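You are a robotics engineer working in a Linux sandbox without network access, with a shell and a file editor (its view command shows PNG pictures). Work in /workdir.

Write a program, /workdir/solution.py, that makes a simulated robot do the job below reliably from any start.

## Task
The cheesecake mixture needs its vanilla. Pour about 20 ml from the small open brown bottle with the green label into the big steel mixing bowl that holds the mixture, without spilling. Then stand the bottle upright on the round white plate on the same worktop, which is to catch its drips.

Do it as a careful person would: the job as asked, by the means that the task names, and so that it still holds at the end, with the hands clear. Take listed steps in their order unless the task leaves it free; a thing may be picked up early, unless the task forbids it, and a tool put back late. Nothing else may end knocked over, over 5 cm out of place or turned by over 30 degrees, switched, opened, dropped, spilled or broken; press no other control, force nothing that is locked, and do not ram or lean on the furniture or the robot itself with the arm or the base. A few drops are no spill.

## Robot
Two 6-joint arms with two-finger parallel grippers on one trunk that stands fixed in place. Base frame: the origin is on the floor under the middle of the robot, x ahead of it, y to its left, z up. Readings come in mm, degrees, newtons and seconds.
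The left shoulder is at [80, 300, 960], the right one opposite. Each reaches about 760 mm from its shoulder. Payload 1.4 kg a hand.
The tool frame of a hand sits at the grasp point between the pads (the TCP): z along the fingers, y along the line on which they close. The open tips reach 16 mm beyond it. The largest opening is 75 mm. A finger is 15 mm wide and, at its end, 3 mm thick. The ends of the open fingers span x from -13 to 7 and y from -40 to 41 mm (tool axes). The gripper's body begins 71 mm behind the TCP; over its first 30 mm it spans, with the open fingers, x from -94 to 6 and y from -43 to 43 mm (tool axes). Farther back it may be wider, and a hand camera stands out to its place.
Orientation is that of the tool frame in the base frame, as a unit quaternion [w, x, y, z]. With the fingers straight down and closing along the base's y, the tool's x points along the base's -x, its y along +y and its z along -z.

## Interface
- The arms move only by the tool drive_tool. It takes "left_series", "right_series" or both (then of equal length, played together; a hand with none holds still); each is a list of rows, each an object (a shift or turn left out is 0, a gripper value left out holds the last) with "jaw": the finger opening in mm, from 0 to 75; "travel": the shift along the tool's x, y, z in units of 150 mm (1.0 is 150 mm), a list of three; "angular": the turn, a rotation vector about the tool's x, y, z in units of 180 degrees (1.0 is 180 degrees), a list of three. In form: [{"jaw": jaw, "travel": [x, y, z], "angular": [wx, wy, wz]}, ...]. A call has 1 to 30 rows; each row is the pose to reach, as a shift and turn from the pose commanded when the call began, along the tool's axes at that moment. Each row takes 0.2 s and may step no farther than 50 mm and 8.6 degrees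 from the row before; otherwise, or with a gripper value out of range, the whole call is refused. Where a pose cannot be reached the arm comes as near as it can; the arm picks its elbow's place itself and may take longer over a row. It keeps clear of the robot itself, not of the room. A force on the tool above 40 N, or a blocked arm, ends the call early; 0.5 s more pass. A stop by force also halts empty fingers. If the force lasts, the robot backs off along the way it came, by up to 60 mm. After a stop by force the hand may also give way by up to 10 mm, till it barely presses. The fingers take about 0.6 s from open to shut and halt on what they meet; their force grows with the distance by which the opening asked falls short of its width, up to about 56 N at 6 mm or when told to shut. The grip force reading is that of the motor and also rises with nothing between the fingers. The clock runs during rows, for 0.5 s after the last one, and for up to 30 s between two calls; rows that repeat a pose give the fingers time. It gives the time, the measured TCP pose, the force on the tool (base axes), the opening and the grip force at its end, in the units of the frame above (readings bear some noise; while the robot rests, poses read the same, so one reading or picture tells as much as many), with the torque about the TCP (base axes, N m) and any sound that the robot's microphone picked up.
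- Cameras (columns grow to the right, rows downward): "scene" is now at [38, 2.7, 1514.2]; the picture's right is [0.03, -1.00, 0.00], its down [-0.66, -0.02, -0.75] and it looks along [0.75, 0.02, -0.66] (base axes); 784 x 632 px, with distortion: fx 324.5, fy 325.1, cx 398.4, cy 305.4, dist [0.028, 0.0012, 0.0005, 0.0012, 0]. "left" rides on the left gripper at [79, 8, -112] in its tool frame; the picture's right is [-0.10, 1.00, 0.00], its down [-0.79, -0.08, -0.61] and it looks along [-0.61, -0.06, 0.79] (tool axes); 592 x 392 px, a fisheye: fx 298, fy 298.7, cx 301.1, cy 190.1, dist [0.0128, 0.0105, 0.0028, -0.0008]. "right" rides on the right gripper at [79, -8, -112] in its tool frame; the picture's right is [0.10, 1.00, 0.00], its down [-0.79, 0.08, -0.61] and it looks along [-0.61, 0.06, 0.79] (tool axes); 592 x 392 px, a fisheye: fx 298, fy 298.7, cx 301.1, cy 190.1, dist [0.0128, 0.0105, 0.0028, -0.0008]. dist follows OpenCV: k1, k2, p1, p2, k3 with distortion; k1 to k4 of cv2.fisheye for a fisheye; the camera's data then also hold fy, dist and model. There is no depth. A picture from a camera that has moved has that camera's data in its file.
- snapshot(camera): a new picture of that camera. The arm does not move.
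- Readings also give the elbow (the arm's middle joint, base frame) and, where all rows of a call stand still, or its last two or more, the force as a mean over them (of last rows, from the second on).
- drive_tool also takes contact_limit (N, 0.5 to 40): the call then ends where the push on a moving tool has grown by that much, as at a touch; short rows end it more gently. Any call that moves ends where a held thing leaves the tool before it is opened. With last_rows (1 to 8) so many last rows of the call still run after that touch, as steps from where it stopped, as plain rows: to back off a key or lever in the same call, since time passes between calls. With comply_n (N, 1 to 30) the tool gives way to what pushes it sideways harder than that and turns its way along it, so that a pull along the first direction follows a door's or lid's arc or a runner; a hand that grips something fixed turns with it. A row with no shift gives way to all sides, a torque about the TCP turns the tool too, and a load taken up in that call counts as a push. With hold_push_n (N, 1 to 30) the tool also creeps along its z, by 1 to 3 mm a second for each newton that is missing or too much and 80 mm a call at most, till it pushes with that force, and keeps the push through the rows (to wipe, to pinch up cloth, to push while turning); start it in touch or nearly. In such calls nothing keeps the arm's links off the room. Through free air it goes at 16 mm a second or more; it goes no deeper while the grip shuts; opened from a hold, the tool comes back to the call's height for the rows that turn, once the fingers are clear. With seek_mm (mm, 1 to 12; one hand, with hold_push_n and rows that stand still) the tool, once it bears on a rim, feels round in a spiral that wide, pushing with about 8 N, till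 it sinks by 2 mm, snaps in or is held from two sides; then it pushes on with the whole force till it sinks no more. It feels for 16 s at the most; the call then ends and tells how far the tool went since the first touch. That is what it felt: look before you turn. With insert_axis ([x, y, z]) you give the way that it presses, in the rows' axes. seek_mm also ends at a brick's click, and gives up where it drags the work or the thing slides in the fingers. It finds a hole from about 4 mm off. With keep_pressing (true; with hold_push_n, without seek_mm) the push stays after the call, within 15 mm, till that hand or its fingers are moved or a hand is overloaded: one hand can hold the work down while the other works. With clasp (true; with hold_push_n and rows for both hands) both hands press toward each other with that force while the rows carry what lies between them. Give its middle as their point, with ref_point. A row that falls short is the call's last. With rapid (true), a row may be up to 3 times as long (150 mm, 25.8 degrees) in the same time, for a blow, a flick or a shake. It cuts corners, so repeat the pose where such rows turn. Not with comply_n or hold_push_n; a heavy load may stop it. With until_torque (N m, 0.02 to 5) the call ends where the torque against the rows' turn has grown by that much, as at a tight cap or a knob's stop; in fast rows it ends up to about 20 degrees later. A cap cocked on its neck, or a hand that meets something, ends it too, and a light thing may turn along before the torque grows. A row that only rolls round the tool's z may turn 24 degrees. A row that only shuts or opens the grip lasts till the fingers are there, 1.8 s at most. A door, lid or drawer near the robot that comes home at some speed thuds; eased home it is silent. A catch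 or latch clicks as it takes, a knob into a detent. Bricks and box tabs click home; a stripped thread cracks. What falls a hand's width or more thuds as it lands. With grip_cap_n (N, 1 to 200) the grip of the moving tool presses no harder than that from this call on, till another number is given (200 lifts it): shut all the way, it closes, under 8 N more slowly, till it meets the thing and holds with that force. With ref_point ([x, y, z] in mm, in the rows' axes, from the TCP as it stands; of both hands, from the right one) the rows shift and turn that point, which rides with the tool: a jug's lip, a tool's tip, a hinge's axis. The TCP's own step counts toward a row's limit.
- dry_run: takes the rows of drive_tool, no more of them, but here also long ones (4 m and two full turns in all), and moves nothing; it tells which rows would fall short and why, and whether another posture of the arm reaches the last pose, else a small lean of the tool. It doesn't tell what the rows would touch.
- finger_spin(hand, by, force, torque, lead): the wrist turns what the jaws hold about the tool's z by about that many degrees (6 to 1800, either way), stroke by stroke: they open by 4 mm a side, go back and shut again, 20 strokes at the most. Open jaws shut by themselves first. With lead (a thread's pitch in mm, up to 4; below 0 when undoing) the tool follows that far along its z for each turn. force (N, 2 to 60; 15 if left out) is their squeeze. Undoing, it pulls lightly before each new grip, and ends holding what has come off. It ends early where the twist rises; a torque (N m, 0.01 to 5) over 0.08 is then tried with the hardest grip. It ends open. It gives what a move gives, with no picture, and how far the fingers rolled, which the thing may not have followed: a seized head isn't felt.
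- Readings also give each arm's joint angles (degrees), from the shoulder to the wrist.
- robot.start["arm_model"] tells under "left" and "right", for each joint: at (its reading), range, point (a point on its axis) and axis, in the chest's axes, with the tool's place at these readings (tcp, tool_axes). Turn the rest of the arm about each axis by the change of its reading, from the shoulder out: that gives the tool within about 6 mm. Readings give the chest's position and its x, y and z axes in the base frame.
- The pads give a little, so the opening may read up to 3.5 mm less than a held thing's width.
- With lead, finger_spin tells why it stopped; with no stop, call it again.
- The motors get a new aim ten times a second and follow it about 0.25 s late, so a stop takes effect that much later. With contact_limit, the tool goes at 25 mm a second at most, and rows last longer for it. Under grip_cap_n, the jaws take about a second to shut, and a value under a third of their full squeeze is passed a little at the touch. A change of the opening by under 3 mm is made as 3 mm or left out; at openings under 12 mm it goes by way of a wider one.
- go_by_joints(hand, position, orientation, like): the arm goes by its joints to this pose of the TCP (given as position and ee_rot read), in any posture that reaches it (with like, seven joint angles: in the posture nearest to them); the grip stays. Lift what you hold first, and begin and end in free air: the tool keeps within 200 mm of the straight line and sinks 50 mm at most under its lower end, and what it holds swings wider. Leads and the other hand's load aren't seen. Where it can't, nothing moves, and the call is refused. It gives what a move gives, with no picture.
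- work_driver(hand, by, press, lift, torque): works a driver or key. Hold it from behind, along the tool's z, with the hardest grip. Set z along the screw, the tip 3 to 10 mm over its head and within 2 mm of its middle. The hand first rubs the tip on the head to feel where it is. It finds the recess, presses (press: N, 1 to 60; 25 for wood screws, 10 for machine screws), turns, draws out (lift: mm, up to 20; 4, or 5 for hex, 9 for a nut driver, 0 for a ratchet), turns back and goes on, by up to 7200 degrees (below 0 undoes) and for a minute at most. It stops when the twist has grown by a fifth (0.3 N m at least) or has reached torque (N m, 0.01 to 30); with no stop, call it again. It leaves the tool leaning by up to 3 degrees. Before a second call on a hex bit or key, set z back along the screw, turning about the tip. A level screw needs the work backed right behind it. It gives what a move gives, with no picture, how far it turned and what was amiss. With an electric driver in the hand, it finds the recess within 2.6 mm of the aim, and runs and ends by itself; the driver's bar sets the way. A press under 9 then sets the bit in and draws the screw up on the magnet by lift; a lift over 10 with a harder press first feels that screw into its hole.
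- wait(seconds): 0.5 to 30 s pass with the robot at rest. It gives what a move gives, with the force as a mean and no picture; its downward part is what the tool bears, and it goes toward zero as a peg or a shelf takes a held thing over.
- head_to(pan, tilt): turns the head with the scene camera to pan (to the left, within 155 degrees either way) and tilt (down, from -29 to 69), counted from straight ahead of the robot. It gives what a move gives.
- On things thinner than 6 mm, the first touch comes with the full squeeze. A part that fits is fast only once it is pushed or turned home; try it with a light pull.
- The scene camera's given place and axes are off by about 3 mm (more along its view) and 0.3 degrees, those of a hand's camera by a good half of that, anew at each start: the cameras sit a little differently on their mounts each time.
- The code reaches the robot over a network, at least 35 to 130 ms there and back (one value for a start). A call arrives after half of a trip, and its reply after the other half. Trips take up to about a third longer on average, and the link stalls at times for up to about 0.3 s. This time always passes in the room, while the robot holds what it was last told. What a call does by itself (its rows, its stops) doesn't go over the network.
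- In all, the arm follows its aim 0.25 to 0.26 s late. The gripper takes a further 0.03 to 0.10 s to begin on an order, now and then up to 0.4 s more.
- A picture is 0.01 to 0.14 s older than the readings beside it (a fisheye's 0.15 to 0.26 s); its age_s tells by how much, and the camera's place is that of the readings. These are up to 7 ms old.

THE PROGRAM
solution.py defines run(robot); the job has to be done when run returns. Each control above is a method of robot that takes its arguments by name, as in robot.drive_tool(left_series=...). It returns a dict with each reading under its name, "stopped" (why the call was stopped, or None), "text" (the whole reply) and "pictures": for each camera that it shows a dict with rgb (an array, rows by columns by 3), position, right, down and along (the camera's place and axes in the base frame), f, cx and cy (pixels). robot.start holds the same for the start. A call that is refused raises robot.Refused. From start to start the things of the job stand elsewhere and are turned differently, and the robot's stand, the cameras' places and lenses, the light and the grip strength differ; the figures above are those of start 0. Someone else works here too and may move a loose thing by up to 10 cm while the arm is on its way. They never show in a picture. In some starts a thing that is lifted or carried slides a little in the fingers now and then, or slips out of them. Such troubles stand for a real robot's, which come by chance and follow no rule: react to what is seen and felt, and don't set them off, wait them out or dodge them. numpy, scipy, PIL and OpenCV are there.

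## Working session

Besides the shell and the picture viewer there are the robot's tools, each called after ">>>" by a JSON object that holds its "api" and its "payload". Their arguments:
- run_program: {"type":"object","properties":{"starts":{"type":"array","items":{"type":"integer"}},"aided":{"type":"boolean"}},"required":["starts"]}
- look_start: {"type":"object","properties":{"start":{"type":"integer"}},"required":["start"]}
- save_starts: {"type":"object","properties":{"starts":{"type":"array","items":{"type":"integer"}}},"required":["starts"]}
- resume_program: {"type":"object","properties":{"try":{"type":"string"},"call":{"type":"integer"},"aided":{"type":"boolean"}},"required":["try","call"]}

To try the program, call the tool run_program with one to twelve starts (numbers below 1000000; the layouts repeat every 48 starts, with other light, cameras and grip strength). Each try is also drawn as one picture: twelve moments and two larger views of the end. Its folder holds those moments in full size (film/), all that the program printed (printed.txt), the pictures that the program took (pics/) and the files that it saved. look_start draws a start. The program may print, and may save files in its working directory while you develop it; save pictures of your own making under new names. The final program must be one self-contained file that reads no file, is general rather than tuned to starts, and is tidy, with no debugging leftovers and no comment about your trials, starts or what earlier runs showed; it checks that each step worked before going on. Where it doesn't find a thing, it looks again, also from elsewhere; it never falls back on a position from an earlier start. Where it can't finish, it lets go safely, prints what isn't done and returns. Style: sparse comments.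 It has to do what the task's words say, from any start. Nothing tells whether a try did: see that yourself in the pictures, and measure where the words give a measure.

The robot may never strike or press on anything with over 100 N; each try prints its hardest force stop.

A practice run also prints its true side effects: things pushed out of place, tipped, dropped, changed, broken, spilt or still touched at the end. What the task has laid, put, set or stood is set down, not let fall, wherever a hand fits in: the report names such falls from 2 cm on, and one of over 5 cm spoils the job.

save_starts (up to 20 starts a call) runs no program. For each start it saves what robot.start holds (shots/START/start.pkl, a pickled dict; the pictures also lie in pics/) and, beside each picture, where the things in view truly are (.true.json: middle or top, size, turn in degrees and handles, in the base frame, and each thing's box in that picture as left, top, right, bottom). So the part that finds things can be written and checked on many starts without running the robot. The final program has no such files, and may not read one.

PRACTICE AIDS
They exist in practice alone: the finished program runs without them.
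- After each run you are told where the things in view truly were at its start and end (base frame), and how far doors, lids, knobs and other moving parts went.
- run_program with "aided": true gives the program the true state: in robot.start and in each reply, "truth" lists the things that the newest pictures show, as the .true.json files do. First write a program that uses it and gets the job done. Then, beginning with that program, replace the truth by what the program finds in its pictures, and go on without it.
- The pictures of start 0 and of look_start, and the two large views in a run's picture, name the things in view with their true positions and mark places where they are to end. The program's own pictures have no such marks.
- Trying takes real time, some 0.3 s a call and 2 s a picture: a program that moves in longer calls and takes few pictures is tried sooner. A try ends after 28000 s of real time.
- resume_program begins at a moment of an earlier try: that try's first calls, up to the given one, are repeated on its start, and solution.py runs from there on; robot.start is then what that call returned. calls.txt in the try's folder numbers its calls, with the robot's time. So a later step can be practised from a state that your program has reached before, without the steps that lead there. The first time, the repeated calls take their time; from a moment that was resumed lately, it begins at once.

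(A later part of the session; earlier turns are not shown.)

```bash
cd /workdir && cat dev/job.py
```

```text
def dosing_angle(onset):
    """How much further the bottle tilts after its first drops to give the dose; a low level gives less a degree."""
    return 0.4 + DOSE / (5.0 - 0.08 * (onset - 82))


class Job:
    def __init__(self, robot):
        self.robot = robot
        # The pouring grip is flat and shallow, so that the lower finger stays out of the stream.
        self.left = Hand(robot, 'left', pitch=26, height=52, short=7)
        self.right = Hand(robot, 'right', pitch=26, height=58, short=3)
        self.bowl, self.plate, self.free_spot = None, None, None
        self.poured, self.trail, self.doubts = False, [], []

    def picture(self, camera):
        reply = self.robot.snapshot(camera=camera)
        self.truth = {t['name']: t for t in reply.get('truth', [])}  #DEV
        return reply['pictures'][camera]

    def view(self, camera):
        return View(self.picture(camera))

    def doubt(self, what, times):
        """Start the step anew, unless that has been done so many times for the same reason."""
        self.doubts.append(what)
        if self.doubts.count(what) <= times:
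            raise Retry(what)

    def locate(self, finder, least, name, view):
        for pose in [None] + HEAD_POSES:
            if pose:
                self.robot.head_to(pan=pose[0], tilt=pose[1])
                view = self.view('scene')
            place, score = finder(view)
            log('locate', name, pose, None if place is None else place.round(), round(score, 2))  #DEV
            if score > least:
                return place
        raise Failed(f'the {name} was not found')

    def survey(self):
        view = self.view('scene')
        self.bowl = self.locate(find_bowl, BOWL_SEEN, 'bowl', view)
        self.plate = self.locate(find_plate, PLATE_SEEN, 'plate', view)
        spot = self.locate(find_standing_bottle, BOTTLE_SEEN, 'standing bottle', view)
        if apart(spot, self.plate) < PLATE_R:
            spot = self.locate(lambda v: find_standing_bottle(v, PLATE_WELL_Z), BOTTLE_SEEN, 'standing bottle', view)
        return spot

    def approach_direction(self, hand, spot):
        straight = bearing(spot - hand.arm.shoulder)
        to_bowl = flat(self.bowl - spot)
        if np.linalg.norm(to_bowl) < BOWL_R + 110:
            straight += np.clip(bearing(to_bowl) - straight, -25, 25)
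        return heading(straight)

    def serves(self, hand, spot, above):
        ahead = self.approach_direction(hand, spot)
        return hand.reaches(spot + (hand.height + above) * UP - hand.short * ahead, grip_frame(UP, -ahead, hand.pitch))

    def take(self, hand, spot):
        ahead, base, axis = self.approach_direction(hand, spot), spot, UP
        stages = [(135, 105, 48), (100, 40, 30), (60, 10, hand.pitch), (hand.short, 0, hand.pitch)]
        stage = 0
        for _ in range(14):
            back, above, pitch = stages[stage]
            R = grip_frame(axis, -ahead, pitch)
            p = base + (hand.height + above) * axis - back * ahead
            if stage == 0:
                p = hand.within_reach(p, R)
            hand.go(p, R, mm=30 if stage < 2 else 14)
            seen, seen_axis, score = spot_bottle(self.view(hand.name), base, axis)
            show(hand, f'take {stage} seen {(seen - base).round(1)} {np.degrees(seen_axis[:2]).round(1)} {score:.2f}')  #DEV
            if score < LIKELY or apart(seen, spot) > 45:
                raise Retry('the bottle is no longer where it stood')
            base, axis = seen, seen_axis
            miss = grip_frame(axis, -ahead, 0).T @ (base + hand.height * axis - hand.short * ahead - hand.p)
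            slant = angle_between(hand.R[:, 2], -axis) - (90 - hand.pitch)
            if stage < 3:
                stage += 1
            elif np.all(np.abs(miss) < [4, 5, 3]) and abs(slant) < 2:
                break
        else:
            raise Retry('the fingers could not be lined up with the bottle')
        log('miss', miss.round(1), round(slant, 1))  #DEV
        hand.set_jaw(0)
        show(hand, f'shut {hand.last[hand.name + "_finger_force"]}')  #DEV
        if not 42 < hand.gap < 54:
            raise Retry('the fingers missed the bottle')
        hand.held, hand.width = (hand.R.T @ (base - hand.p), hand.R.T @ axis), hand.gap
        self.check_hold(hand)
        base, hand.vertical = hand.bottle()
        hand.offset = np.clip(base - spot, [-12, -12, -20], [12, 12, 45])
        hand.roll_error = turn_between(hand.held[1], hand.R.T @ UP)
        log('offset', hand.offset.round(), 'vertical', np.degrees(hand.vertical[:2]).round(1))  #DEV

    def check_hold(self, hand):
        """Measure how the bottle sits in the fingers, also where it has slid down; False if it is not seen."""
        view, (base, axis), best = self.view(hand.name), hand.bottle(), (None, None, 0.0)
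        for slide in (0, 25, 50):
            if best[2] < SURE:
                best = max(best, fit_bottle(view, base - slide * axis, axis, 21, 0.08), key=lambda fit: fit[2])
        base, axis, score = best
        if score > LIKELY:
            hand.held = hand.R.T @ (base - hand.p), hand.R.T @ axis
        log('hold', round(score, 2), 'h', (-hand.held[0] @ hand.held[1]).round(1), 'pitch', np.degrees(np.arcsin(-hand.held[1][2])).round(1), 'lip', (hand.held[0] + BOTTLE_H * hand.held[1]).round(1), 'read', (hand.bottle()[0] + 62 * hand.bottle()[1]).round(), tr(self))  #DEV
        return score > LIKELY

    def check_grip(self, hand, mm=11, deg=8):
        if not self.check_hold(hand):
            self.doubt('the bottle is not seen in the fingers', 2)
        base, axis = hand.held
        if -base @ axis > hand.height + mm or np.degrees(np.arcsin(-axis[2])) > hand.pitch + deg:
            self.doubt('the bottle has slid too far in the fingers', 8)

    def lift(self, hand):
        p, R = hand.p, hand.R
        hand.shift(45 * UP + 6 * unit(flat(R[:, 2])), mm=12)
        hand.go(hand.within_reach(p + CARRY * UP, R, 25), R, 2, 5, mm=12)
        show(hand, 'lift')  #DEV
        self.check_grip(hand)

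    def let_go(self, hand):
        hand.held = None
        if hand.jaw < 75:
            hand.set_jaw(75)
        back = -unit(flat(hand.R[:, 2]))
        hand.shift(45 * back + 14 * UP, mm=15)
        show(hand, 'backed')  #DEV
        if apart(hand.p, hand.arm.shoulder) > 380 and hand.p[2] < WORKTOP + 150:
            R = grip_frame(UP, back, 48)
            hand.go(hand.within_reach(hand.p + 85 * back + 95 * UP, R), R)
        hand.go(*hand.rest)

    def pour_pose(self, tilt, raised, back=0.0, z=POUR_Z):
        """The left hand's pose with the lip over the bowl or so far short of it, the wrist raised by an angle."""
        hand, toward, t, e = self.left, heading(POUR_BEARING), np.radians(tilt), np.radians(raised)
        axis, top = UP * np.cos(t) + toward * np.sin(t), UP * np.sin(t) - toward * np.cos(t)
        base, held_axis = hand.held
        R = grip_frame(axis, heading(POUR_BEARING + 90) * np.cos(e) + top * np.sin(e), hand.pitch)
        R = turn_between(R @ hand.roll_error @ held_axis, axis) @ R
        lip = self.bowl + LIP_OFFSET + flat(hand.offset) - back * toward
        p = lip - R @ (base + BOTTLE_H * held_axis)
        return np.r_[p[:2], z + 1.4 * hand.offset[2]], R

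    def rolled(self, p, R, by):
        """The pose after a turn of the last joint alone that tilts the bottle by so many degrees."""
        pivot = p + R @ self.left.arm.wrist
        Q = turn(R[:, 2] * np.radians(by) / (R[:, 2] @ heading(POUR_BEARING + 90)))
        return pivot + Q @ (p - pivot), Q @ R

    def tilt(self):
        return angle_between(self.left.R @ self.left.roll_error @ self.left.held[1], UP)

    def bowl_shift(self):
        """How far the bowl lies from its place under the lip, as the left hand's camera sees both."""
        view = self.view('left')
        level = turn_between(find_vertical(view)[0], UP)
        view.axes = view.axes @ level.T
        span = np.arange(-130, 131, 6.0)
        centre, score = find_bowl(view, self.bowl + lattice(span, span, np.arange(-5, 50, 8.0)))
        base, axis = self.left.bottle()
        lip = view.eye + level @ (base + BOTTLE_H * axis - view.eye)
        log('bowl again', (lip - centre - LIP_OFFSET).round(), round(score, 2))  #DEV
        if score < BOWL_SEEN:
            self.doubt('the bowl is not seen under the bottle', 1)
            return np.zeros(3)
        return flat(centre + LIP_OFFSET - lip)

    def carry_to_bowl(self):
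        """The open bottle rises upright over its free spot and is tilted only above the rim."""
        hand = self.left
        p, R = self.standing_pose(hand, self.free_spot, RIM_Z + 30 - WORKTOP)
        hand.go(hand.within_reach(p, R), R, mm=20, deg=4)
        show(hand, 'high')  #DEV
        self.check_grip(hand)
        self.trail = [(hand.within_reach(p, R), R)]
        raised = next((e for e in (22, 18, 14, 10, 5) if hand.reaches(*self.rolled(*self.pour_pose(82, e), 11), 55)), 0)
        p, R = self.pour_pose(55, raised / 2, 70)
        hand.go(hand.within_reach(p, R), R, mm=22, deg=5)
        show(hand, 'way')  #DEV
        self.check_grip(hand, 18, 12)
        self.trail.append((hand.within_reach(p, R), R))
        for _ in range(3):
            hand.go(*self.rolled(*self.pour_pose(82, raised), -14), 3, 6, mm=15, deg=3)
            show(hand, f'over {raised} tilt {self.tilt():.1f}')  #DEV
            self.check_grip(hand, 18, 12)
            shift = self.bowl_shift()
            if np.linalg.norm(shift) < 25:
                return
            self.bowl = self.bowl + shift
        raise Retry('the lip could not be brought over the bowl')

    def tip(self, by, pace=2):
        """Only the wrist turns, as a jerk of the arm would slop the liquid and shake the camera."""
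        hand, n = self.left, int(np.ceil(abs(by) / pace))
        if not hand.play([self.rolled(hand.aim_p, hand.aim_R, part) for part in np.linspace(0, by, n + 1)[1:]]):
            raise Failed('the bottle cannot be tilted far enough')
        log(f'tip {by:.2f} -> {self.tilt():.2f} read {angle_between(hand.bottle()[1], UP):.2f} t {hand.time}', tr2(hand), hand.q)  #DEV

    def gauge(self):
        """While nothing runs yet: the true vertical and the error of the read tilt."""
        ups, errors = [], []
        for tilt in (73.5, 75, 76.5, 78):
            self.tip(max(0.5, tilt - self.tilt() - np.median(errors or [0])))
            self.left.read(self.robot.wait(seconds=1))
            view = self.view('left')
            _, axis, score = fit_bottle(view, *self.left.bottle(), 12, 0.08)
            up, support = find_vertical(view)
            log('  tilt error', round(angle_between(axis, up) - self.tilt(), 2), round(score, 2), round(support), np.degrees(up[:2]).round(1))  #DEV
            if score > LIKELY and support > 400:
                ups.append(up)
                errors.append(angle_between(axis, up) - self.tilt())
        return np.median(ups or [UP], 0), np.median(errors or [0])

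    def drops_fall(self, up):
        base, axis = self.left.bottle()
        pictures = [self.picture('left') for _ in range(12)]
        inside, outside = streaks(pictures, base + BOTTLE_H * axis, up, heading(POUR_BEARING))
        log('  flow', np.sort(inside / (1.4 + 1.15 * outside))[-2].round(2), 'of', 1, inside.round(1), np.median(outside).round(1))  #DEV
        return np.count_nonzero(inside > 1.4 + 1.15 * outside) >= 2

    def pour(self):
        """Tilt in small steps until drops are seen; the dose is then a matter of the further tilt."""
        up, error = self.gauge()
        tilts, wet = [self.tilt()], [False]
        while sum(wet[-5:]) < 2:
            if self.tilt() + error > 93:
                raise Failed('nothing was seen to run from the bottle')
            self.tip(0.8 if self.tilt() + error < 80 else 0.4)
            wet.append(self.drops_fall(up))
            tilts.append(self.tilt())
        self.poured = True
        first = wet.index(True, -5)
        onset = np.mean(tilts[first - 1:first + 1])
        goal = onset + dosing_angle(onset + error)
        log('ONSET', round(onset, 2), 'error', round(error, 2))  #DEV
        for _ in range(12):
            if goal - self.tilt() < 0.22:
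                break
            self.tip(min(0.9, goal - self.tilt()))
        self.left.read(self.robot.wait(seconds=6))
        log('END', round(self.tilt(), 2), 'goal', round(goal, 2), self.left.time)  #DEV

    def carry_back(self):
        if self.left.held and self.tilt() > 70:
            self.tip(66 - self.tilt(), 5)
            self.robot.wait(seconds=2)
        while self.trail:
            self.left.go(*self.trail.pop(), mm=22, deg=5)
            show(self.left, 'back')  #DEV

    def plate_spot(self, hand):
        inward = unit(flat(hand.arm.shoulder - self.plate))
        return next((s for s in (self.plate + d * inward for d in (0, 8, 16)) if self.serves(hand, s, 45)), None)

    def relay_spot(self):
        """A place for both hands, at or near the one where the bottle stood."""
        ways = [unit(flat(thing - self.free_spot)) for thing in (self.plate, self.bowl)]
        for spot in (self.free_spot + d * way for d in range(0, 200, 15) for way in ways):
            if apart(spot, self.plate) > PLATE_R + 50 and apart(spot, self.bowl) > BOWL_R + 45 \
                    and self.serves(self.left, spot, CARRY) and self.serves(self.right, spot, CARRY):
                return spot
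        raise Failed('there is no place that both hands reach')

    def safe_spot(self, hand):
        """Back to the free spot; a bottle that hangs by its neck goes down where it is, clear of the plate's rim."""
        here = hand.foot()
        if hand.width > 42 or here[2] > WORKTOP + CARRY + 25:
            return self.free_spot if apart(self.free_spot, self.plate) > PLATE_R + 30 else self.relay_spot()
        if apart(here, self.plate) > PLATE_R + 35:
            return np.r_[here[:2], WORKTOP]
        on_plate = self.plate_spot(hand)
        return on_plate if self.poured and on_plate is not None else self.free_spot

    def standing_pose(self, hand, spot, above):
        """The pose that holds the bottle upright so far over a spot."""
        ahead = self.approach_direction(hand, spot)
        upright = unit(hand.vertical + 0.02 * ahead)
        R = grip_frame(upright, -ahead, hand.pitch)
        R = turn_between(R @ hand.held[1], upright) @ R
        return spot + hand.offset + above * UP - R @ hand.held[0], R

    def hover(self, hand, spot):
        """Come down to carrying height first, then travel low and slowly."""
        self.check_hold(hand)
        if hand.foot()[2] > WORKTOP + CARRY + 25:
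            hand.go(*self.standing_pose(hand, self.free_spot, CARRY), mm=20, deg=4)
        legs = int(np.ceil((apart(spot, hand.foot()) - 15) / 80))
        for via in np.linspace(flat(hand.foot()), flat(spot), 1 + legs)[1:]:
            p, R = self.standing_pose(hand, via + WORKTOP * UP, CARRY)
            hand.go(hand.within_reach(p, R, 25), R, mm=14, deg=4)
            show(hand, f'via {tr2(hand)}')  #DEV
            self.check_hold(hand)

    def check_plate(self):
        seen, score = find_plate(self.view('scene'))
        log('plate again', (seen - self.plate).round(), round(score, 2))  #DEV
        if score > PLATE_SEEN and apart(seen, self.plate) > 8:
            self.plate = seen
        return score > PLATE_SEEN

    def hover_over_plate(self, hand):
        """The spot on the plate under the bottle, or None if this hand does not reach the plate."""
        for _ in range(4):
            spot = self.plate_spot(hand)
            if spot is None:
                return None
            self.hover(hand, spot)
            if not self.check_plate():
                self.doubt('the plate is not seen under the bottle', 1)
            if apart(spot, self.plate) < 20:
                return spot
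        raise Retry('the plate keeps moving')

    def lower(self, hand, spot):
        """Go down until the support bears the bottle."""
        hand.go(*self.standing_pose(hand, spot, min(22, hand.foot()[2] - spot[2])), mm=12, deg=3)
        heights = [hand.p[2]] * 2
        for _ in range(24):
            hand.shift(-5 * UP)
            heights.append(hand.p[2])
            borne = hand.p[2] - hand.aim_p[2]
            log(f'down {hand.foot()[2] - spot[2]:.1f} borne {borne:.1f}', tr2(hand))  #DEV
            stalled = len(heights) > 3 and heights[-3] - heights[-1] < 4 and hand.foot()[2] < spot[2] + 12
            if borne > 25 or (borne > 1 and stalled):
                hand.held = None
                return
        raise Failed('the bottle met no support')

    def choose_hand(self, spot):
        order = [self.left, self.right]
        if self.poured and self.plate_spot(self.right) is not None:
            order.reverse()
        for hand, above in zip(order, (15, 0)):
            if self.serves(hand, spot, above):
                return hand
        raise Failed('the bottle is out of reach')

    def move_bottle(self, hand, spot):
        """One grip: pour if that is due, then on to the plate or to where the other hand can take over."""
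        self.take(hand, spot)
        if spot[2] == WORKTOP:
            self.free_spot = spot
        self.lift(hand)
        if not self.poured and hand is self.left:
            self.carry_to_bowl()
            self.pour()
            self.carry_back()
            after_pour(self)  #DEV
            self.check_plate()
        goal = self.hover_over_plate(hand) if self.poured else None
        if goal is None:
            goal = self.relay_spot()
            self.hover(hand, goal)
        self.lower(hand, goal)

    def make_safe(self, hand):
        """Leave the bowl, stand a bottle that is still held, and take the hand away."""
        for _ in range(4):
            with suppress(Retry, Failed):
                self.carry_back()
                if hand.held:
                    self.check_hold(hand)
                if hand.held and hand.foot()[2] > WORKTOP + 7:
                    spot = self.safe_spot(hand)
                    log('safe spot', spot.round())  #DEV
                    self.hover(hand, spot)
                    self.lower(hand, spot)
                break
        self.let_go(hand)

    def run(self):
        for hand in (self.left, self.right):
            hand.go(*hand.rest)
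        for _ in range(20):
            spot = self.survey()
            if self.poured and apart(spot, self.plate) < 45:
                return
            hand = self.choose_hand(spot)
            try:
                self.move_bottle(hand, spot)
            except Retry as trouble:
                print(f'{trouble}; trying again')
                show(hand, f'LOST {trouble} {tr2(hand)}')  #DEV
            except Stop: return  #DEV
            except (Failed, self.robot.Refused):
                self.make_safe(hand)
                raise
            self.make_safe(hand)
        raise Failed('the bottle kept getting away')


def run(robot):
    job = Job(robot)
    try:
        job.run()
    except (Failed, robot.Refused) as trouble:
        log('FAILED', trouble)  #DEV
        undone = 'the bottle is not standing on the plate' + ('' if job.poured else ' and the vanilla is not poured')
        print(f'Not done: {undone}, because {trouble}.')
    else:
        print('The vanilla is poured and the bottle stands on the plate.')
```

```bash
cd /workdir && cat dev/vis.py; cat dev/build.py; cat dev/x_dump.py; cat dev/x_fill.py; cat dev/sum.sh dev/lg.sh
```

```text
class View:
    def __init__(self, picture):
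        self.cam = picture
        self.eye = np.array(picture['position'], float)
        self.axes = np.array([picture['right'], picture['down'], picture['along']], float)
        self.rgb = picture['rgb'].astype(np.float32)
        self.log = np.log(cv2.GaussianBlur(self.rgb, (0, 0), 0.6) + 10)

    def project(self, points):
        c, k = self.cam, self.cam['dist']
        x, y, z = np.moveaxis((points - self.eye) @ self.axes.T, -1, 0)
        if c['model'] == 'fisheye':
            r = np.hypot(x, y) + 1e-9
            t = np.arctan2(r, z)
            s = t * np.polyval([k[3], k[2], k[1], k[0], 1], t * t) / r
            x, y = x * s, y * s
        else:
            z = np.maximum(z, 0.2 * np.hypot(x, y) + 1e-6)
            a, b = x / z, y / z
            r2 = a * a + b * b
            s = np.polyval([k[4], k[1], k[0], 1], r2)
            x = a * s + 2 * k[2] * a * b + k[3] * (r2 + 2 * a * a)
            y = b * s + k[2] * (r2 + 2 * b * b) + 2 * k[3] * a * b
        return np.stack([c['cx'] + c['f'] * x, c['cy'] + c['fy'] * y], -1)

    def ray(self, pixels):
        c = self.cam
        K = np.array([[c['f'], 0, c['cx']], [0, c['fy'], c['cy']], [0, 0, 1]])
        undo = cv2.fisheye.undistortPoints if c['model'] == 'fisheye' else cv2.undistortPoints
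        xy = undo(np.reshape(pixels, (-1, 1, 2)).astype(float), K, np.array(c['dist'], float))
        return unit(xy.reshape(np.shape(pixels)) @ self.axes[:2] + self.axes[2])

    def sample(self, image, points):
        uv = self.project(points).astype(np.float32).reshape(len(points), -1, 2)
        out = cv2.remap(image, uv[..., 0], uv[..., 1], cv2.INTER_LINEAR, borderMode=cv2.BORDER_REPLICATE)
        return out.reshape(points.shape[:-1] + image.shape[2:])

    def pixel_mm(self, point):
        return np.linalg.norm(point - self.eye) / self.cam['f']

    def green(self):
        r, g, b = np.moveaxis(self.log, -1, 0)
        return np.clip(np.minimum(g - r, 1.5 * (g - b) + 0.25) / 0.3, 0, 1)


def climb(score, start, spread, rounds=14, count=250):
    rng = np.random.default_rng(0)
    best, cov = np.array(start, float), np.diag(np.square(spread, dtype=float))
    for _ in range(rounds):
        tries = rng.multivariate_normal(best, cov, count)
        tries[0] = best
        values = score(tries)
        top = np.argsort(-values)[:count // 10]
        best, cov = tries[top[0]], 0.4 * cov + 0.6 * np.cov(tries[top].T)
    return best, values[top[0]]


def lattice(*ranges):
    return np.stack(np.meshgrid(*ranges, indexing='ij'), -1).reshape(-1, len(ranges))


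def label_score(view, green, middle, axis, reach):
    """How well bottles with these label middles and axes fit: both stripes, the outline and the green."""
    base = middle - np.mean(STRIPES) * axis
    side = unit(np.cross(axis, view.eye - middle))
    front = np.cross(side, axis)

    def surface(angles, heights, radius):
        ring = np.cos(angles)[..., None] * front[:, None] + np.sin(angles)[..., None] * side[:, None]
        return (base[:, None] + radius * ring)[:, :, None] + np.asarray(heights)[:, None] * axis[:, None, None]

    around = np.radians(np.linspace(-66, 66, 15))[None]
    offsets = np.array([-1, -1, 1, 1]) * STRIPE_W / 2 + np.array([-1, 1, -1, 1]) * np.minimum(reach, [9, 2, 2, 9])
    red = view.sample(view.log, surface(around, np.add.outer(STRIPES, offsets).ravel(), BOTTLE_R))[..., 0]
    red = red.reshape(len(middle), -1, 2, 4)
    rise, fall = red[..., 1] - red[..., 0], red[..., 2] - red[..., 3]
    stripes = np.tanh(0.35 * (rise + fall) + 0.6 * np.minimum(rise, fall)).mean(1)

    limb = np.arccos(BOTTLE_R / np.linalg.norm(np.cross(axis, view.eye - middle), axis=1))[:, None] * [-1, 1]
    heights = np.linspace(6, 68, 16)
    step = view.sample(view.log, surface(limb, heights, BOTTLE_R - reach)) \
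        - view.sample(view.log, surface(limb, heights, BOTTLE_R + reach))
    outline = np.tanh(np.linalg.norm(step, axis=-1)).mean((1, 2))

    heights = np.linspace(16, 57, 6)
    colour = view.sample(green, surface(around, heights, BOTTLE_R)).mean((1, 2)) \
        - view.sample(green, surface(limb, heights, BOTTLE_R + 2 + 2 * reach)).mean((1, 2))
    return 0.3 * stripes.sum(1) + 0.4 * stripes.min(1) + 0.6 * outline + 0.5 * np.minimum(colour, 0.35)


def green_patches(green, least):
    mask = cv2.morphologyEx((green > 0.7).astype(np.uint8), cv2.MORPH_CLOSE, np.ones((3, 3), np.uint8))
    _, _, stats, centres = cv2.connectedComponentsWithStats(mask)
    order = 1 + np.argsort(-stats[1:, cv2.CC_STAT_AREA])
    return [(centres[i], stats[i, cv2.CC_STAT_HEIGHT]) for i in order[:12] if stats[i, cv2.CC_STAT_AREA] >= least]


def within_work_area(p):
    return 300 < p[0] < 900 and abs(p[1]) < 450


def find_standing_bottle(view, floor=WORKTOP):
    green, height = view.green(), floor + np.mean(STRIPES)
    found, most = None, 0.0
    for pixel, _ in green_patches(green, 8):
        ray = view.ray(pixel)
        guess = view.eye + ray * (height - view.eye[2]) / min(ray[2], -0.05)
        if not within_work_area(guess):
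            continue

        def score(xy):
            middle = np.c_[xy, np.full(len(xy), height)]
            return label_score(view, green, middle, np.tile(UP, (len(xy), 1)), view.pixel_mm(guess))

        grid = guess[:2] + lattice(np.arange(-40, 70, 2.0), np.arange(-36, 37, 2.0))
        xy, value = climb(score, grid[np.argmax(score(grid))], [2, 2], 5, 100)
        if value > most:
            found, most = np.r_[xy, floor], value
    return found, most


def fit_bottle(view, base, axis, leeway=45, nearer=0.2):
    """The bottle's base and axis near a guess, in the frame that the camera's readings give."""
    green = view.green()
    middle = base + np.mean(STRIPES) * axis
    distance = np.linalg.norm(middle - view.eye)
    depth = (middle - view.eye) / distance
    side = unit(np.cross(axis, depth))
    frame = np.array([side, np.cross(depth, side), depth])

    def pose(x):
        at = view.eye + (middle - view.eye + x[:, :2] @ frame[:2]) * (1 + x[:, 2:3] / distance)
        return at, unit(axis + np.radians(x[:, 3:]) @ [side, np.cross(axis, side)])

    def score(reach):
        reach = max(reach, view.pixel_mm(middle))
        return lambda x: label_score(view, green, *pose(x), reach) - 0.0004 * np.square(x[:, 3:]).sum(1)

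    span = np.arange(-leeway, leeway + 1, 3.0)
    grid = lattice(span, span, np.linspace(-nearer, nearer, 7) * distance, [0], [0])
    values = np.concatenate([score(3.0)(part) for part in np.array_split(grid, 1 + len(grid) // 2000)])
    fits = [climb(score(2.0), grid[i], [3, 2, 0.04 * distance, 4, 3], 6, 200) for i in np.argsort(-values)[:4]]
    x = max(fits, key=lambda fit: fit[1])[0]
    x, value = climb(score(0.9), x, [1, 1, 0.015 * distance, 1.5, 2])
    at, axis = pose(x[None])
    return at[0] - np.mean(STRIPES) * axis[0], axis[0], value


def spot_bottle(view, base, axis):
    """The upright bottle in a hand camera's view: near the guess, else at any green patch."""
    best = fit_bottle(view, base, axis)
    for pixel, rows in green_patches(view.green(), 120)[:4]:
        if best[2] > SURE:
            break
        middle = view.eye + view.ray(pixel) * (STRIPES[1] - STRIPES[0] - STRIPE_W) * view.cam['f'] / rows
        if np.linalg.norm(middle - base) < 200:
            fit = fit_bottle(view, middle - np.mean(STRIPES) * axis, axis, 30, 0.3)
            best = max(best, fit, key=lambda f: f[2])
    return best


def circle(centres, radius, count=72):
    a = np.linspace(0, 2 * np.pi, count, endpoint=False)
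    return centres[:, None] + radius * np.c_[np.cos(a), np.sin(a), 0 * a]


def find_circle(score, grid):
    values = np.concatenate([score(part, 6.0) for part in np.array_split(grid, 1 + len(grid) // 4000)])
    spread = np.minimum(np.ptp(grid, axis=0), 5)
    fits = [climb(lambda at: score(at, 3.0), grid[i], spread, 7, 100) for i in np.argsort(-values)[:5]]
    return max(fits, key=lambda fit: fit[1])


def work_area(z):
    return lattice(np.arange(400, 900, 5.0), np.arange(-450, 450, 5.0), [z])


def find_plate(view):
    grey = view.log.min(-1)

    def score(centres, reach):
        inner, outer, well = (view.sample(grey, circle(centres + (PLATE_RIM_Z - PLATE_WELL_Z) * UP, radius))
                              for radius in (PLATE_R - reach - 1, PLATE_R + reach + 1, PLATE_R * 0.6))
        return np.tanh(0.7 * np.minimum(inner - outer, well - outer + 0.3)).mean(1)

    return find_circle(score, work_area(PLATE_WELL_Z))


def find_bowl(view, grid=None):
    """The centre of the rim: the picture's edges run along both of its circles, and the mixture lies within."""
    grid = work_area(RIM_Z) if grid is None else grid
    warm = np.clip(view.log[..., 1] - view.log[..., 2], -0.1, 0.15)
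    slopes = {}
    for reach, mm in ((6.0, 3.0), (3.0, 1.1)):
        blur = max(0.7, mm / view.pixel_mm(grid.mean(0)))
        dy, dx = np.gradient(cv2.GaussianBlur(view.log.mean(-1), (0, 0), blur)[1:-1, 1:-1] * blur)
        slopes[reach] = np.pad(np.dstack([dx, dy]), ((1, 1), (1, 1), (0, 0)))

    def score(centres, reach):
        total = view.sample(warm, circle(centres, 0.6 * BOWL_R))
        for ring in (circle(centres, BOWL_R), circle(centres, BOWL_R - RIM_W)):
            uv, slope = view.project(ring), view.sample(slopes[reach], ring)
            way = unit(np.roll(uv, 1, 1) - np.roll(uv, -1, 1))
            along, across = (slope * way).sum(-1), (slope * way[..., ::-1]) @ [1, -1]
            total = total + np.tanh(25 * np.maximum(np.abs(across) - 4 * np.abs(along), 0)) / 2
        return total.mean(1)

    return find_circle(score, grid)


def find_vertical(view):
    """The direction that the room's upright edges share, in the frame that the camera's readings give."""
    grey = cv2.createCLAHE(3.0, (4, 4)).apply(view.rgb[..., 2].astype(np.uint8))
    ends = view.ray(cv2.createLineSegmentDetector().detect(grey)[0].reshape(-1, 2, 2))
    normals = np.cross(ends[:, 0], ends[:, 1])
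    pixels = np.linalg.norm(normals, axis=1) * view.cam['f']
    normals, pixels = unit(normals[pixels > 18]), pixels[pixels > 18]

    def score(leans):
        off = np.degrees(unit(np.c_[np.radians(leans), np.ones(len(leans))]) @ normals.T)
        return np.exp(-np.square(off)) @ pixels

    grid = lattice(np.arange(-9, 9.1, 0.5), np.arange(-9, 9.1, 0.5))
    lean, support = climb(score, grid[np.argmax(score(grid))], [0.4, 0.4], 5, 100)
    return unit(np.r_[np.radians(lean), 1]), support


def streaks(pictures, lip, up, toward):
    """How strongly each picture shows passing reddish streaks: under the lip, and well away from there."""
    frames = np.array([p['rgb'] for p in pictures], np.float32)
    typical = np.median(frames, 0)
    lit = ((typical > 40) & (typical < 210)).all(-1)
    gains = frames[:, lit].sum(1) / typical[lit].sum(0)
    frames = np.minimum(frames / gains[:, None, None], 250 / gains.max(0))

    corners = View(pictures[-1]).project(lip + np.array([[-70, -32], [-200, -45], [-200, 50], [-70, 32]]) @ [up, toward])
    band = cv2.fillConvexPoly(np.zeros(lit.shape, np.uint8), corners.astype(np.int32), 1)
    away = cv2.dilate(band, np.ones((301, 141), np.uint8)) > cv2.dilate(band, np.ones((61, 61), np.uint8))
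    fall = unit(corners[1] + corners[2] - corners[0] - corners[3])
    y, x = np.mgrid[-7:8, -7:8]
    along, across = x * fall[0] + y * fall[1], y * fall[0] - x * fall[1]
    thin, wide = (np.exp(-0.5 * (along / 2.2) ** 2 - 0.5 * (across / width) ** 2) for width in (0.9, 3.0))
    thin, wide = thin / thin.sum(), wide / wide.sum()
    lines = np.array([cv2.filter2D(frame.mean(-1), -1, thin - wide) for frame in frames])
    tint = np.array([cv2.filter2D(frame @ np.float32([0.5, -1, 0.5]), -1, thin) for frame in frames])

    typical = np.median(lines, 0)
    passing = np.abs(lines[1:-1] - np.median([lines[:-2], lines[1:-1], lines[2:]], 0)) \
        - 0.1 * (cv2.dilate(typical, None) - cv2.erode(typical, None))
    strength = np.sqrt(np.maximum(passing, 0) * np.maximum(tint - np.median(tint, 0), 0)[1:-1])
    peaks = np.array([s * (s == cv2.dilate(s, np.ones((5, 5), np.uint8))) for s in strength])
    return np.sort(peaks[:, band > 0])[:, -3:].mean(1), np.sort(peaks[:, away])[:, -15:-3].mean(1)
import sys,re
mode=sys.argv[1]
s=''.join(open(f'/workdir/dev/{f}.py').read() for f in ('base','vis','job'))
if mode=='final':
    s='\n'.join(l for l in s.split('\n') if not l.endswith('#DEV'))
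else:
    s+=open('/workdir/dev/devlog.py').read()+''.join('\n'+open(f).read() for f in sys.argv[2:])
open('/workdir/solution.py','w').write(s)
compile(s,'solution.py','exec')
after_pour = dump
Job.carry_to_bowl = dump
#!/bin/bash
for f in "$@"; do echo "== $f"; /workdir/dev/lg.sh $f/log.txt | awk '/^tip/{t=$4} /flow/{if($2>0.75) fl=fl sprintf("%.1f:%.1f ", t, $2)} /^hold/{h=h sprintf("%s/%.0f ",int($4+.5),$6)} /again/{a=a $0 "; "} /^ONSET/{print " " fl $0} /^END/{print " " $0} /LOST|FAILED|ODD|no longer/{sub(/ err .* gap/," gap"); print " " substr($0,1,170)} END{print " " h; print " " a}' | sed 's/, /,/g; s/  */ /g'; done
#!/bin/bash
# compact log view
sed -E "s/np\.float64//g; s/\[ +/[/g; s/ +/ /g; s/\.0([],) ])/\1/g; s/\. / /g; s/\.\]/]/g; s/ Fz.*//; s/'TRUE', //" "$@"
```

```bash
cd /workdir && cat dev/devlog.py; ls; ls runs 2>/dev/null | tail -20; find . -maxdepth 2 -name "023*"
```

```text
def log(*a):
    with open('log.txt', 'a') as f: print(*a, file=f)

def show(h, tag):
    e = np.degrees(turn_of(h.R @ h.aim_R.T))
    log(tag, '| t', h.time, 'p', h.p.round(0), 'err', (h.p - h.aim_p).round(0), e.round(1), 'q', h.q.round(0), 'gap', h.gap, 'Fz', h.last[h.name + '_force'][2])

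def tr(job):
    t = job.truth.get('vanilla extract bottle')
    return 'TRUE', t and (t['centre'], t['tilt'], t['foot_top_z'])

def tr2(h):
    t = [x for x in h.last.get('truth', []) if 'extract' in x['name']]
    return t and (t[0]['centre'], t[0]['tilt'], t[0]['foot_top_z'][0])

class Stop(Exception):
    pass

def after_pour(job):
    pass

def dump(job):
    hand = job.left
    def frame(tilt, az, e):
        t, e, toward = np.radians(tilt), np.radians(e), heading(az)
        axis, top = UP * np.cos(t) + toward * np.sin(t), UP * np.sin(t) - toward * np.cos(t)
        return grip_frame(axis, heading(az + 90) * np.cos(e) + top * np.sin(e), 26)
    p = np.array([job.bowl[0] - 90, job.bowl[1] - 330, 1100.])
    hand.go(p, hand.R); hand.go(p, frame(105, 90, 0), deg=8)
    job.robot.wait(seconds=8)
    hand.go(p + 100 * UP, frame(135, 100, -20), deg=8)
    hand.read(job.robot.wait(seconds=15))
    job.picture('left')
    log('dumped', tr2(hand), tr(job), hand.p.round(), angle_between(hand.bottle()[1], UP))
    raise Stop
dev
pics
runs
shots
solution.py
start0
020_start9
021_start1
021_start12
021_start2
021_start3
021_start43
021_start9
022_start4
022_start41
022_start44
022_start5
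022_start7
022_start8
023_start1
023_start12
023_start2
023_start3
023_start43
023_start5
023_start9
./runs/023_start9
./runs/023_start1
./runs/023_start2
./runs/023_start3
./runs/023_start5
./runs/023_start12
./runs/023_start43
```

```bash
cd /workdir && dev/lg.sh runs/023_start1/log.txt | cut -c1-220 | tail -70; grep -n "block" -B2 -A3 runs/023_start1/calls.txt | cut -c1-300
```

```text
take 0 seen [6.4 -22.4 26.6] [-4.8 5.9] 1.06 | t 54.1 p [416 102 1056] err [-1 2 2] [-0.4 0.1 -0.4] q [36 8 85 53 115 32] gap 74.9
take 1 seen [-4.4 -0.9 1.3] [-4.8 7.7] 1.29 | t 56 p [456 88 1015] err [1 -1 -2] [0 0.5 -0.2] q [38 2 115 6 125 27] gap 74.9
take 2 seen [-4 3.4 -0.6] [-4.7 7.6] 1.30 | t 58 p [489 92 997] err [-2 -1 6] [-0.6 -0.5 -0 ] q [35 7 119 -11 123 24] gap 74.9
take 3 seen [-2.7 1.9 -3 ] [-1 9.3] 1.09 | t 59.9 p [540 100 974] err [-3 2 1] [-0.1 -0.2 0.1] q [30 17 111 -13 119 21] gap 74.9
take 3 seen [0.3 -1 -0.7] [-0.2 8.8] 1.26 | t 61.2 p [544 100 977] err [-1 1 3] [0.2 -0.4 0.1] q [28 18 107 -7 115 23] gap 74.9
miss [2.2 -0.4 -0.7] 0.9
shut 57.7 | t 63.9 p [544 101 977] err [-0 1 3] [0.2 -0.4 0.2] q [28 18 107 -6 115 23] gap 48.6
hold 1.31 h 53.7 pitch 28.9 lip [-63.6 -6.3 -30 ] read [548 99 986] (([554, 107, 962], 0, [900, 1024]))
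offset [-2 -12 25] vertical [-3.9 6.8]
lift | t 66.6 p [545 101 1018] err [-6 1 -24] [2 3.9 -0.5] q [28 16 99 4 115 23] gap 48.6
hold 1.29 h 53.5 pitch 28.9 lip [-63.7 -6.2 -30.1] read [549 98 1027] (([554, 107, 1001], 1, [938, 1063]))
high | t 69.2 p [545 109 1161] err [-5 0 -12] [1 1.9 -0.1] q [27 16 67 34 114 23] gap 48.6
hold 1.33 h 53.8 pitch 29 lip [-63.4 -4.8 -30.2] read [549 107 1170] (([554, 113, 1144], 1, [1082, 1207]))
way | t 72.7 p [664 76 1173] err [-3 -2 -19] [1.8 2.9 -0.8] q [22 40 38 32 112 75] gap 48.6
hold 1.24 h 54.2 pitch 28.3 lip [-63.2 -7.3 -29.3] read [666 83 1180] (([671, 82, 1144], 51, [1083, 1205]))
over 18 tilt 67.8 | t 75.9 p [667 126 1168] err [3 -0 -34] [2.3 4.8 0.3] q [15 29 64 13 102 86] gap 48.6
hold 1.3 h 54.3 pitch 28.2 lip [-63.1 -6.9 -29.2] read [669 134 1173] (([678, 130, 1137], 67, [1085, 1188]))
bowl again [12 -21 122] 0.4
tip 5.44 -> 73.78 read 79.85 t 78 ([680, 128, 1141], 72, 1094) [15.2 29 64.3 12.2 101.4 92.1]
 tilt error -2.1 1.32 1399 [-5.3 6.4]
tip 3.32 -> 77.32 read 83.25 t 81 ([680, 128, 1144], 75, 1098) [15.1 28.9 64.3 12.2 101.3 96 ]
 tilt error -2.37 1.32 1388 [-5.2 6.4]
tip 1.41 -> 78.93 read 84.80 t 83.8 ([681, 128, 1145], 77, 1101) [15.2 28.9 64.3 12.2 101.3 97.7]
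 tilt error -1.99 1.3 1461 [-5.2 6.4]
tip 1.31 -> 79.83 read 85.66 t 86.6 ([681, 128, 1146], 78, 1102) [15.1 28.8 64.4 12.2 101.3 98.8]
 tilt error -1.75 1.31 1436 [-5.4 6.3]
tip 0.80 -> 80.83 read 86.61 t 89.5 ([681, 128, 1147], 79, 1104) [15.1 28.8 64.4 12.2 101.3 99.9]
 flow 0.39 of 1 [0.5 1.1 0.8 0.6 0.5 0.6 0.5 0.5 0.7 0.6] 0.5
tip 0.80 -> 81.49 read 87.25 t 92.4 ([681, 128, 1147], 79, 1105) [15.1 28.8 64.4 12.2 101.3 100.6]
 flow 0.48 of 1 [0.7 0.8 0.7 1.4 0.7 0.6 0.8 0.8 1 0.9] 0.5
tip 0.80 -> 82.41 read 88.13 t 95.5 ([681, 128, 1148], 80, 1106) [15.2 28.8 64.4 12.2 101.3 101.7]
 flow 0.39 of 1 [0.8 0.6 0.5 0.6 0.7 0.5 0.5 0.5 0.7 0.5] 0.4
tip 0.40 -> 83.03 read 88.73 t 98.5 ([682, 128, 1149], 81, 1108) [15.2 28.8 64.4 12.2 101.3 102.4]
 flow 0.42 of 1 [1 0.7 0.6 0.5 0.5 0.6 0.7 0.6 0.6 0.8] 0.4
tip 0.40 -> 83.03 read 88.73 t 101.4 ([681, 128, 1149], 81, 1108) [15.2 28.8 64.4 12.2 101.3 102.4]
 flow 0.45 of 1 [0.9 0.6 0.7 0.5 0.7 0.7 0.9 0.7 0.6 0.5] 0.4
tip 0.40 -> 83.67 read 89.33 t 104.4 ([682, 128, 1150], 81, 1109) [15.2 28.7 64.4 12.2 101.3 103.1]
 flow 0.39 of 1 [0.8 0.6 0.5 0.6 0.7 0.5 0.6 0.5 0.5 0.5] 0.4
ODD ['stops so far: 1', 'stopped in row 1 (left hand): the arm was blocked; the commanded pose is now the measured one']
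ODD ['stops so far: 1']
tip -16.23 -> 65.49 read 71.60 t 109.4 ([674, 131, 1124], 64, 1070) [15.3 29 64.9 14.6 101.3 84.6]
ODD ['stops so far: 1']
back | t 113.2 p [661 80 1178] err [-1 2 -6] [0.2 0.2 0.1] q [22 38 43 29 112 76] gap 48.6
ODD ['stops so far: 1']
back | t 116.5 p [547 107 1143] err [1 -0 -11] [0.1 0.8 0.2] q [27 18 67 34 114 23] gap 48.6
hold 1.29 h 54 pitch 29.7 lip [-62.8 -5.4 -30.8] read [551 104 1152] (([557, 114, 1125], 2, [1063, 1188]))
safe spot [554 111 900]
hold 1.28 h 54 pitch 30.1 lip [-62.6 -5 -31.5] read [551 105 1152] (([557, 114, 1125], 2, [1063, 1188]))
ODD ['stops so far: 1']
ODD ['stops so far: 1']
ODD ['stops so far: 1']
down 20.6 borne 1.6 ([555, 115, 983], 2, 920)
ODD ['stops so far: 1']
down 16.3 borne 2.3 ([555, 115, 978], 2, 915)
ODD ['stops so far: 1']
down 11.1 borne 2.1 ([555, 115, 973], 2, 910)
ODD ['stops so far: 1']
down 6.2 borne 2.2 ([556, 115, 968], 2, 905)
ODD ['stops so far: 1']
down 0.8 borne 1.8 ([555, 115, 963], 2, 900)
ODD ['stops so far: 1']
down 0.5 borne 6.3 ([558, 114, 962], 1, 900)
ODD ['stops so far: 1']
down 0.2 borne 10.9 ([560, 113, 962], 1, 900)
ODD ['stops so far: 1']
ODD ['stops so far: 1']
backed | t 129.2 p [508 108 983] err [11 -3 2] [-0.3 -1.6 -0.3] q [30 10 115 -6 116 23] gap 74.5
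ODD ['stops so far: 1']
ODD ['stops so far: 1']
FAILED the left arm was stopped: stopped in row 1 (left hand): the arm was blocked; the commanded pose is now the measured one
```

```bash
cd /workdir && for f in runs/02[0-3]_*; do echo -n "$f: "; dev/lg.sh $f/log.txt | grep -E "^over" | tail -1 | sed -E 's/ gap.*//; s/\| t [0-9.]+//'; done; grep -l "blocked" runs/*/log.txt runs/*/printed.txt 2>/dev/null; tail -60 runs/023_start1/calls.txt | head -30 | cut -c1-160
```

```text
runs/020_start1: over 18 tilt 68  p [676 133 1168] err [3 -0 -31] [1.6 4.4 0.1] q [14 31 61 14 101 87]
runs/020_start12: over 14 tilt 68.3  p [706 165 1129] err [2 0 -31] [0.9 4.2 0.2] q [8 38 58 11 92 74]
runs/020_start2: over 22 tilt 67.9  p [659 141 1118] err [1 0 -29] [1.5 4.1 0.3] q [10 30 66 17 86 75]
runs/020_start20: over 22 tilt 68.1  p [634 165 1153] err [2 1 -27] [1.3 4.1 -0.1] q [11 22 70 20 96 80]
runs/020_start3: over 22 tilt 67.9  p [640 104 1134] err [-1 -2 -27] [2.1 4 -0.2] q [17 26 70 15 99 84]
runs/020_start43: over 14 tilt 67.9  p [675 144 1157] err [4 -2 -37] [1.9 4.7 0.4] q [13 30 62 13 99 76]
runs/020_start56: over 22 tilt 68  p [623 98 1152] err [3 -0 -33] [1.8 4.7 -0.2] q [19 24 67 21 100 81]
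runs/020_start9: over 18 tilt 67.7  p [671 135 1136] err [2 -1 -32] [1.5 4.5 0.1] q [12 33 60 19 93 74]
runs/021_start1: runs/021_start12: runs/021_start2: runs/021_start3: runs/021_start43: runs/021_start9: runs/022_start4: over 22 tilt 68.2  p [667 129 1140] err [2 -0 -32] [1.3 4.4 0 ] q [13 32 58 22 96 81]
runs/022_start41: over 22 tilt 67.8  p [634 95 1136] err [2 -0 -33] [2.1 4.6 0.2] q [18 26 70 16 100 83]
runs/022_start44: over 22 tilt 68  p [633 175 1131] err [0 -3 -23] [1.2 3.7 0.2] q [6 22 76 14 83 76]
runs/022_start5: over 22 tilt 67.8  p [629 102 1141] err [-0 2 -33] [2.4 4.3 -0 ] q [19 24 70 19 103 84]
runs/022_start7: over 22 tilt 67.7  p [671 145 1114] err [1 -0 -32] [1.2 4.2 0.3] q [10 31 67 14 90 80]
runs/022_start8: over 22 tilt 67.9  p [626 100 1145] err [1 -0 -29] [2 4.2 0.4] q [19 25 68 20 102 81]
runs/023_start1: over 18 tilt 67.8  p [667 126 1168] err [3 -0 -34] [2.3 4.8 0.3] q [15 29 64 13 102 86]
runs/023_start12: over 14 tilt 68  p [708 169 1129] err [4 -1 -38] [1 5 -0.1] q [8 38 56 13 92 73]
runs/023_start2: over 22 tilt 68.1  p [661 142 1121] err [2 0 -26] [1.2 3.8 0.6] q [10 31 65 16 86 76]
runs/023_start3: over 22 tilt 67.7  p [636 106 1130] err [1 -2 -31] [2.2 4.4 0 ] q [18 25 73 15 102 84]
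runs/023_start43: over 18 tilt 68.2  p [670 139 1155] err [2 -0 -36] [1.6 4.9 0.2] q [12 32 57 20 95 77]
runs/023_start5: over 22 tilt 67.7  p [639 98 1143] err [1 1 -32] [2.1 4.2 0.2] q [19 28 64 22 104 84]
runs/023_start9: over 22 tilt 68  p [669 136 1134] err [2 -1 -32] [1.5 4.4 0.1] q [12 34 57 23 93 78]
runs/008_start0/log.txt
runs/023_start1/log.txt
runs/008_start0/printed.txt
runs/023_start1/printed.txt
119 97.1 s snapshot
120 98.5 s drive_tool
121 98.6 s snapshot
122 98.7 s snapshot
123 98.8 s snapshot
124 99.0 s snapshot
125 99.1 s snapshot
126 99.2 s snapshot
127 99.4 s snapshot
128 99.5 s snapshot
129 99.6 s snapshot
130 99.8 s snapshot
131 99.9 s snapshot
132 100.0 s snapshot
133 101.4 s drive_tool
134 101.5 s snapshot
135 101.7 s snapshot
136 101.8 s snapshot
137 101.9 s snapshot
138 102.0 s snapshot
139 102.2 s snapshot
140 102.3 s snapshot
141 102.5 s snapshot
142 102.6 s snapshot
143 102.7 s snapshot
144 102.9 s snapshot
145 103.0 s snapshot
146 104.4 s drive_tool
147 104.5 s snapshot
148 104.7 s snapshot
```

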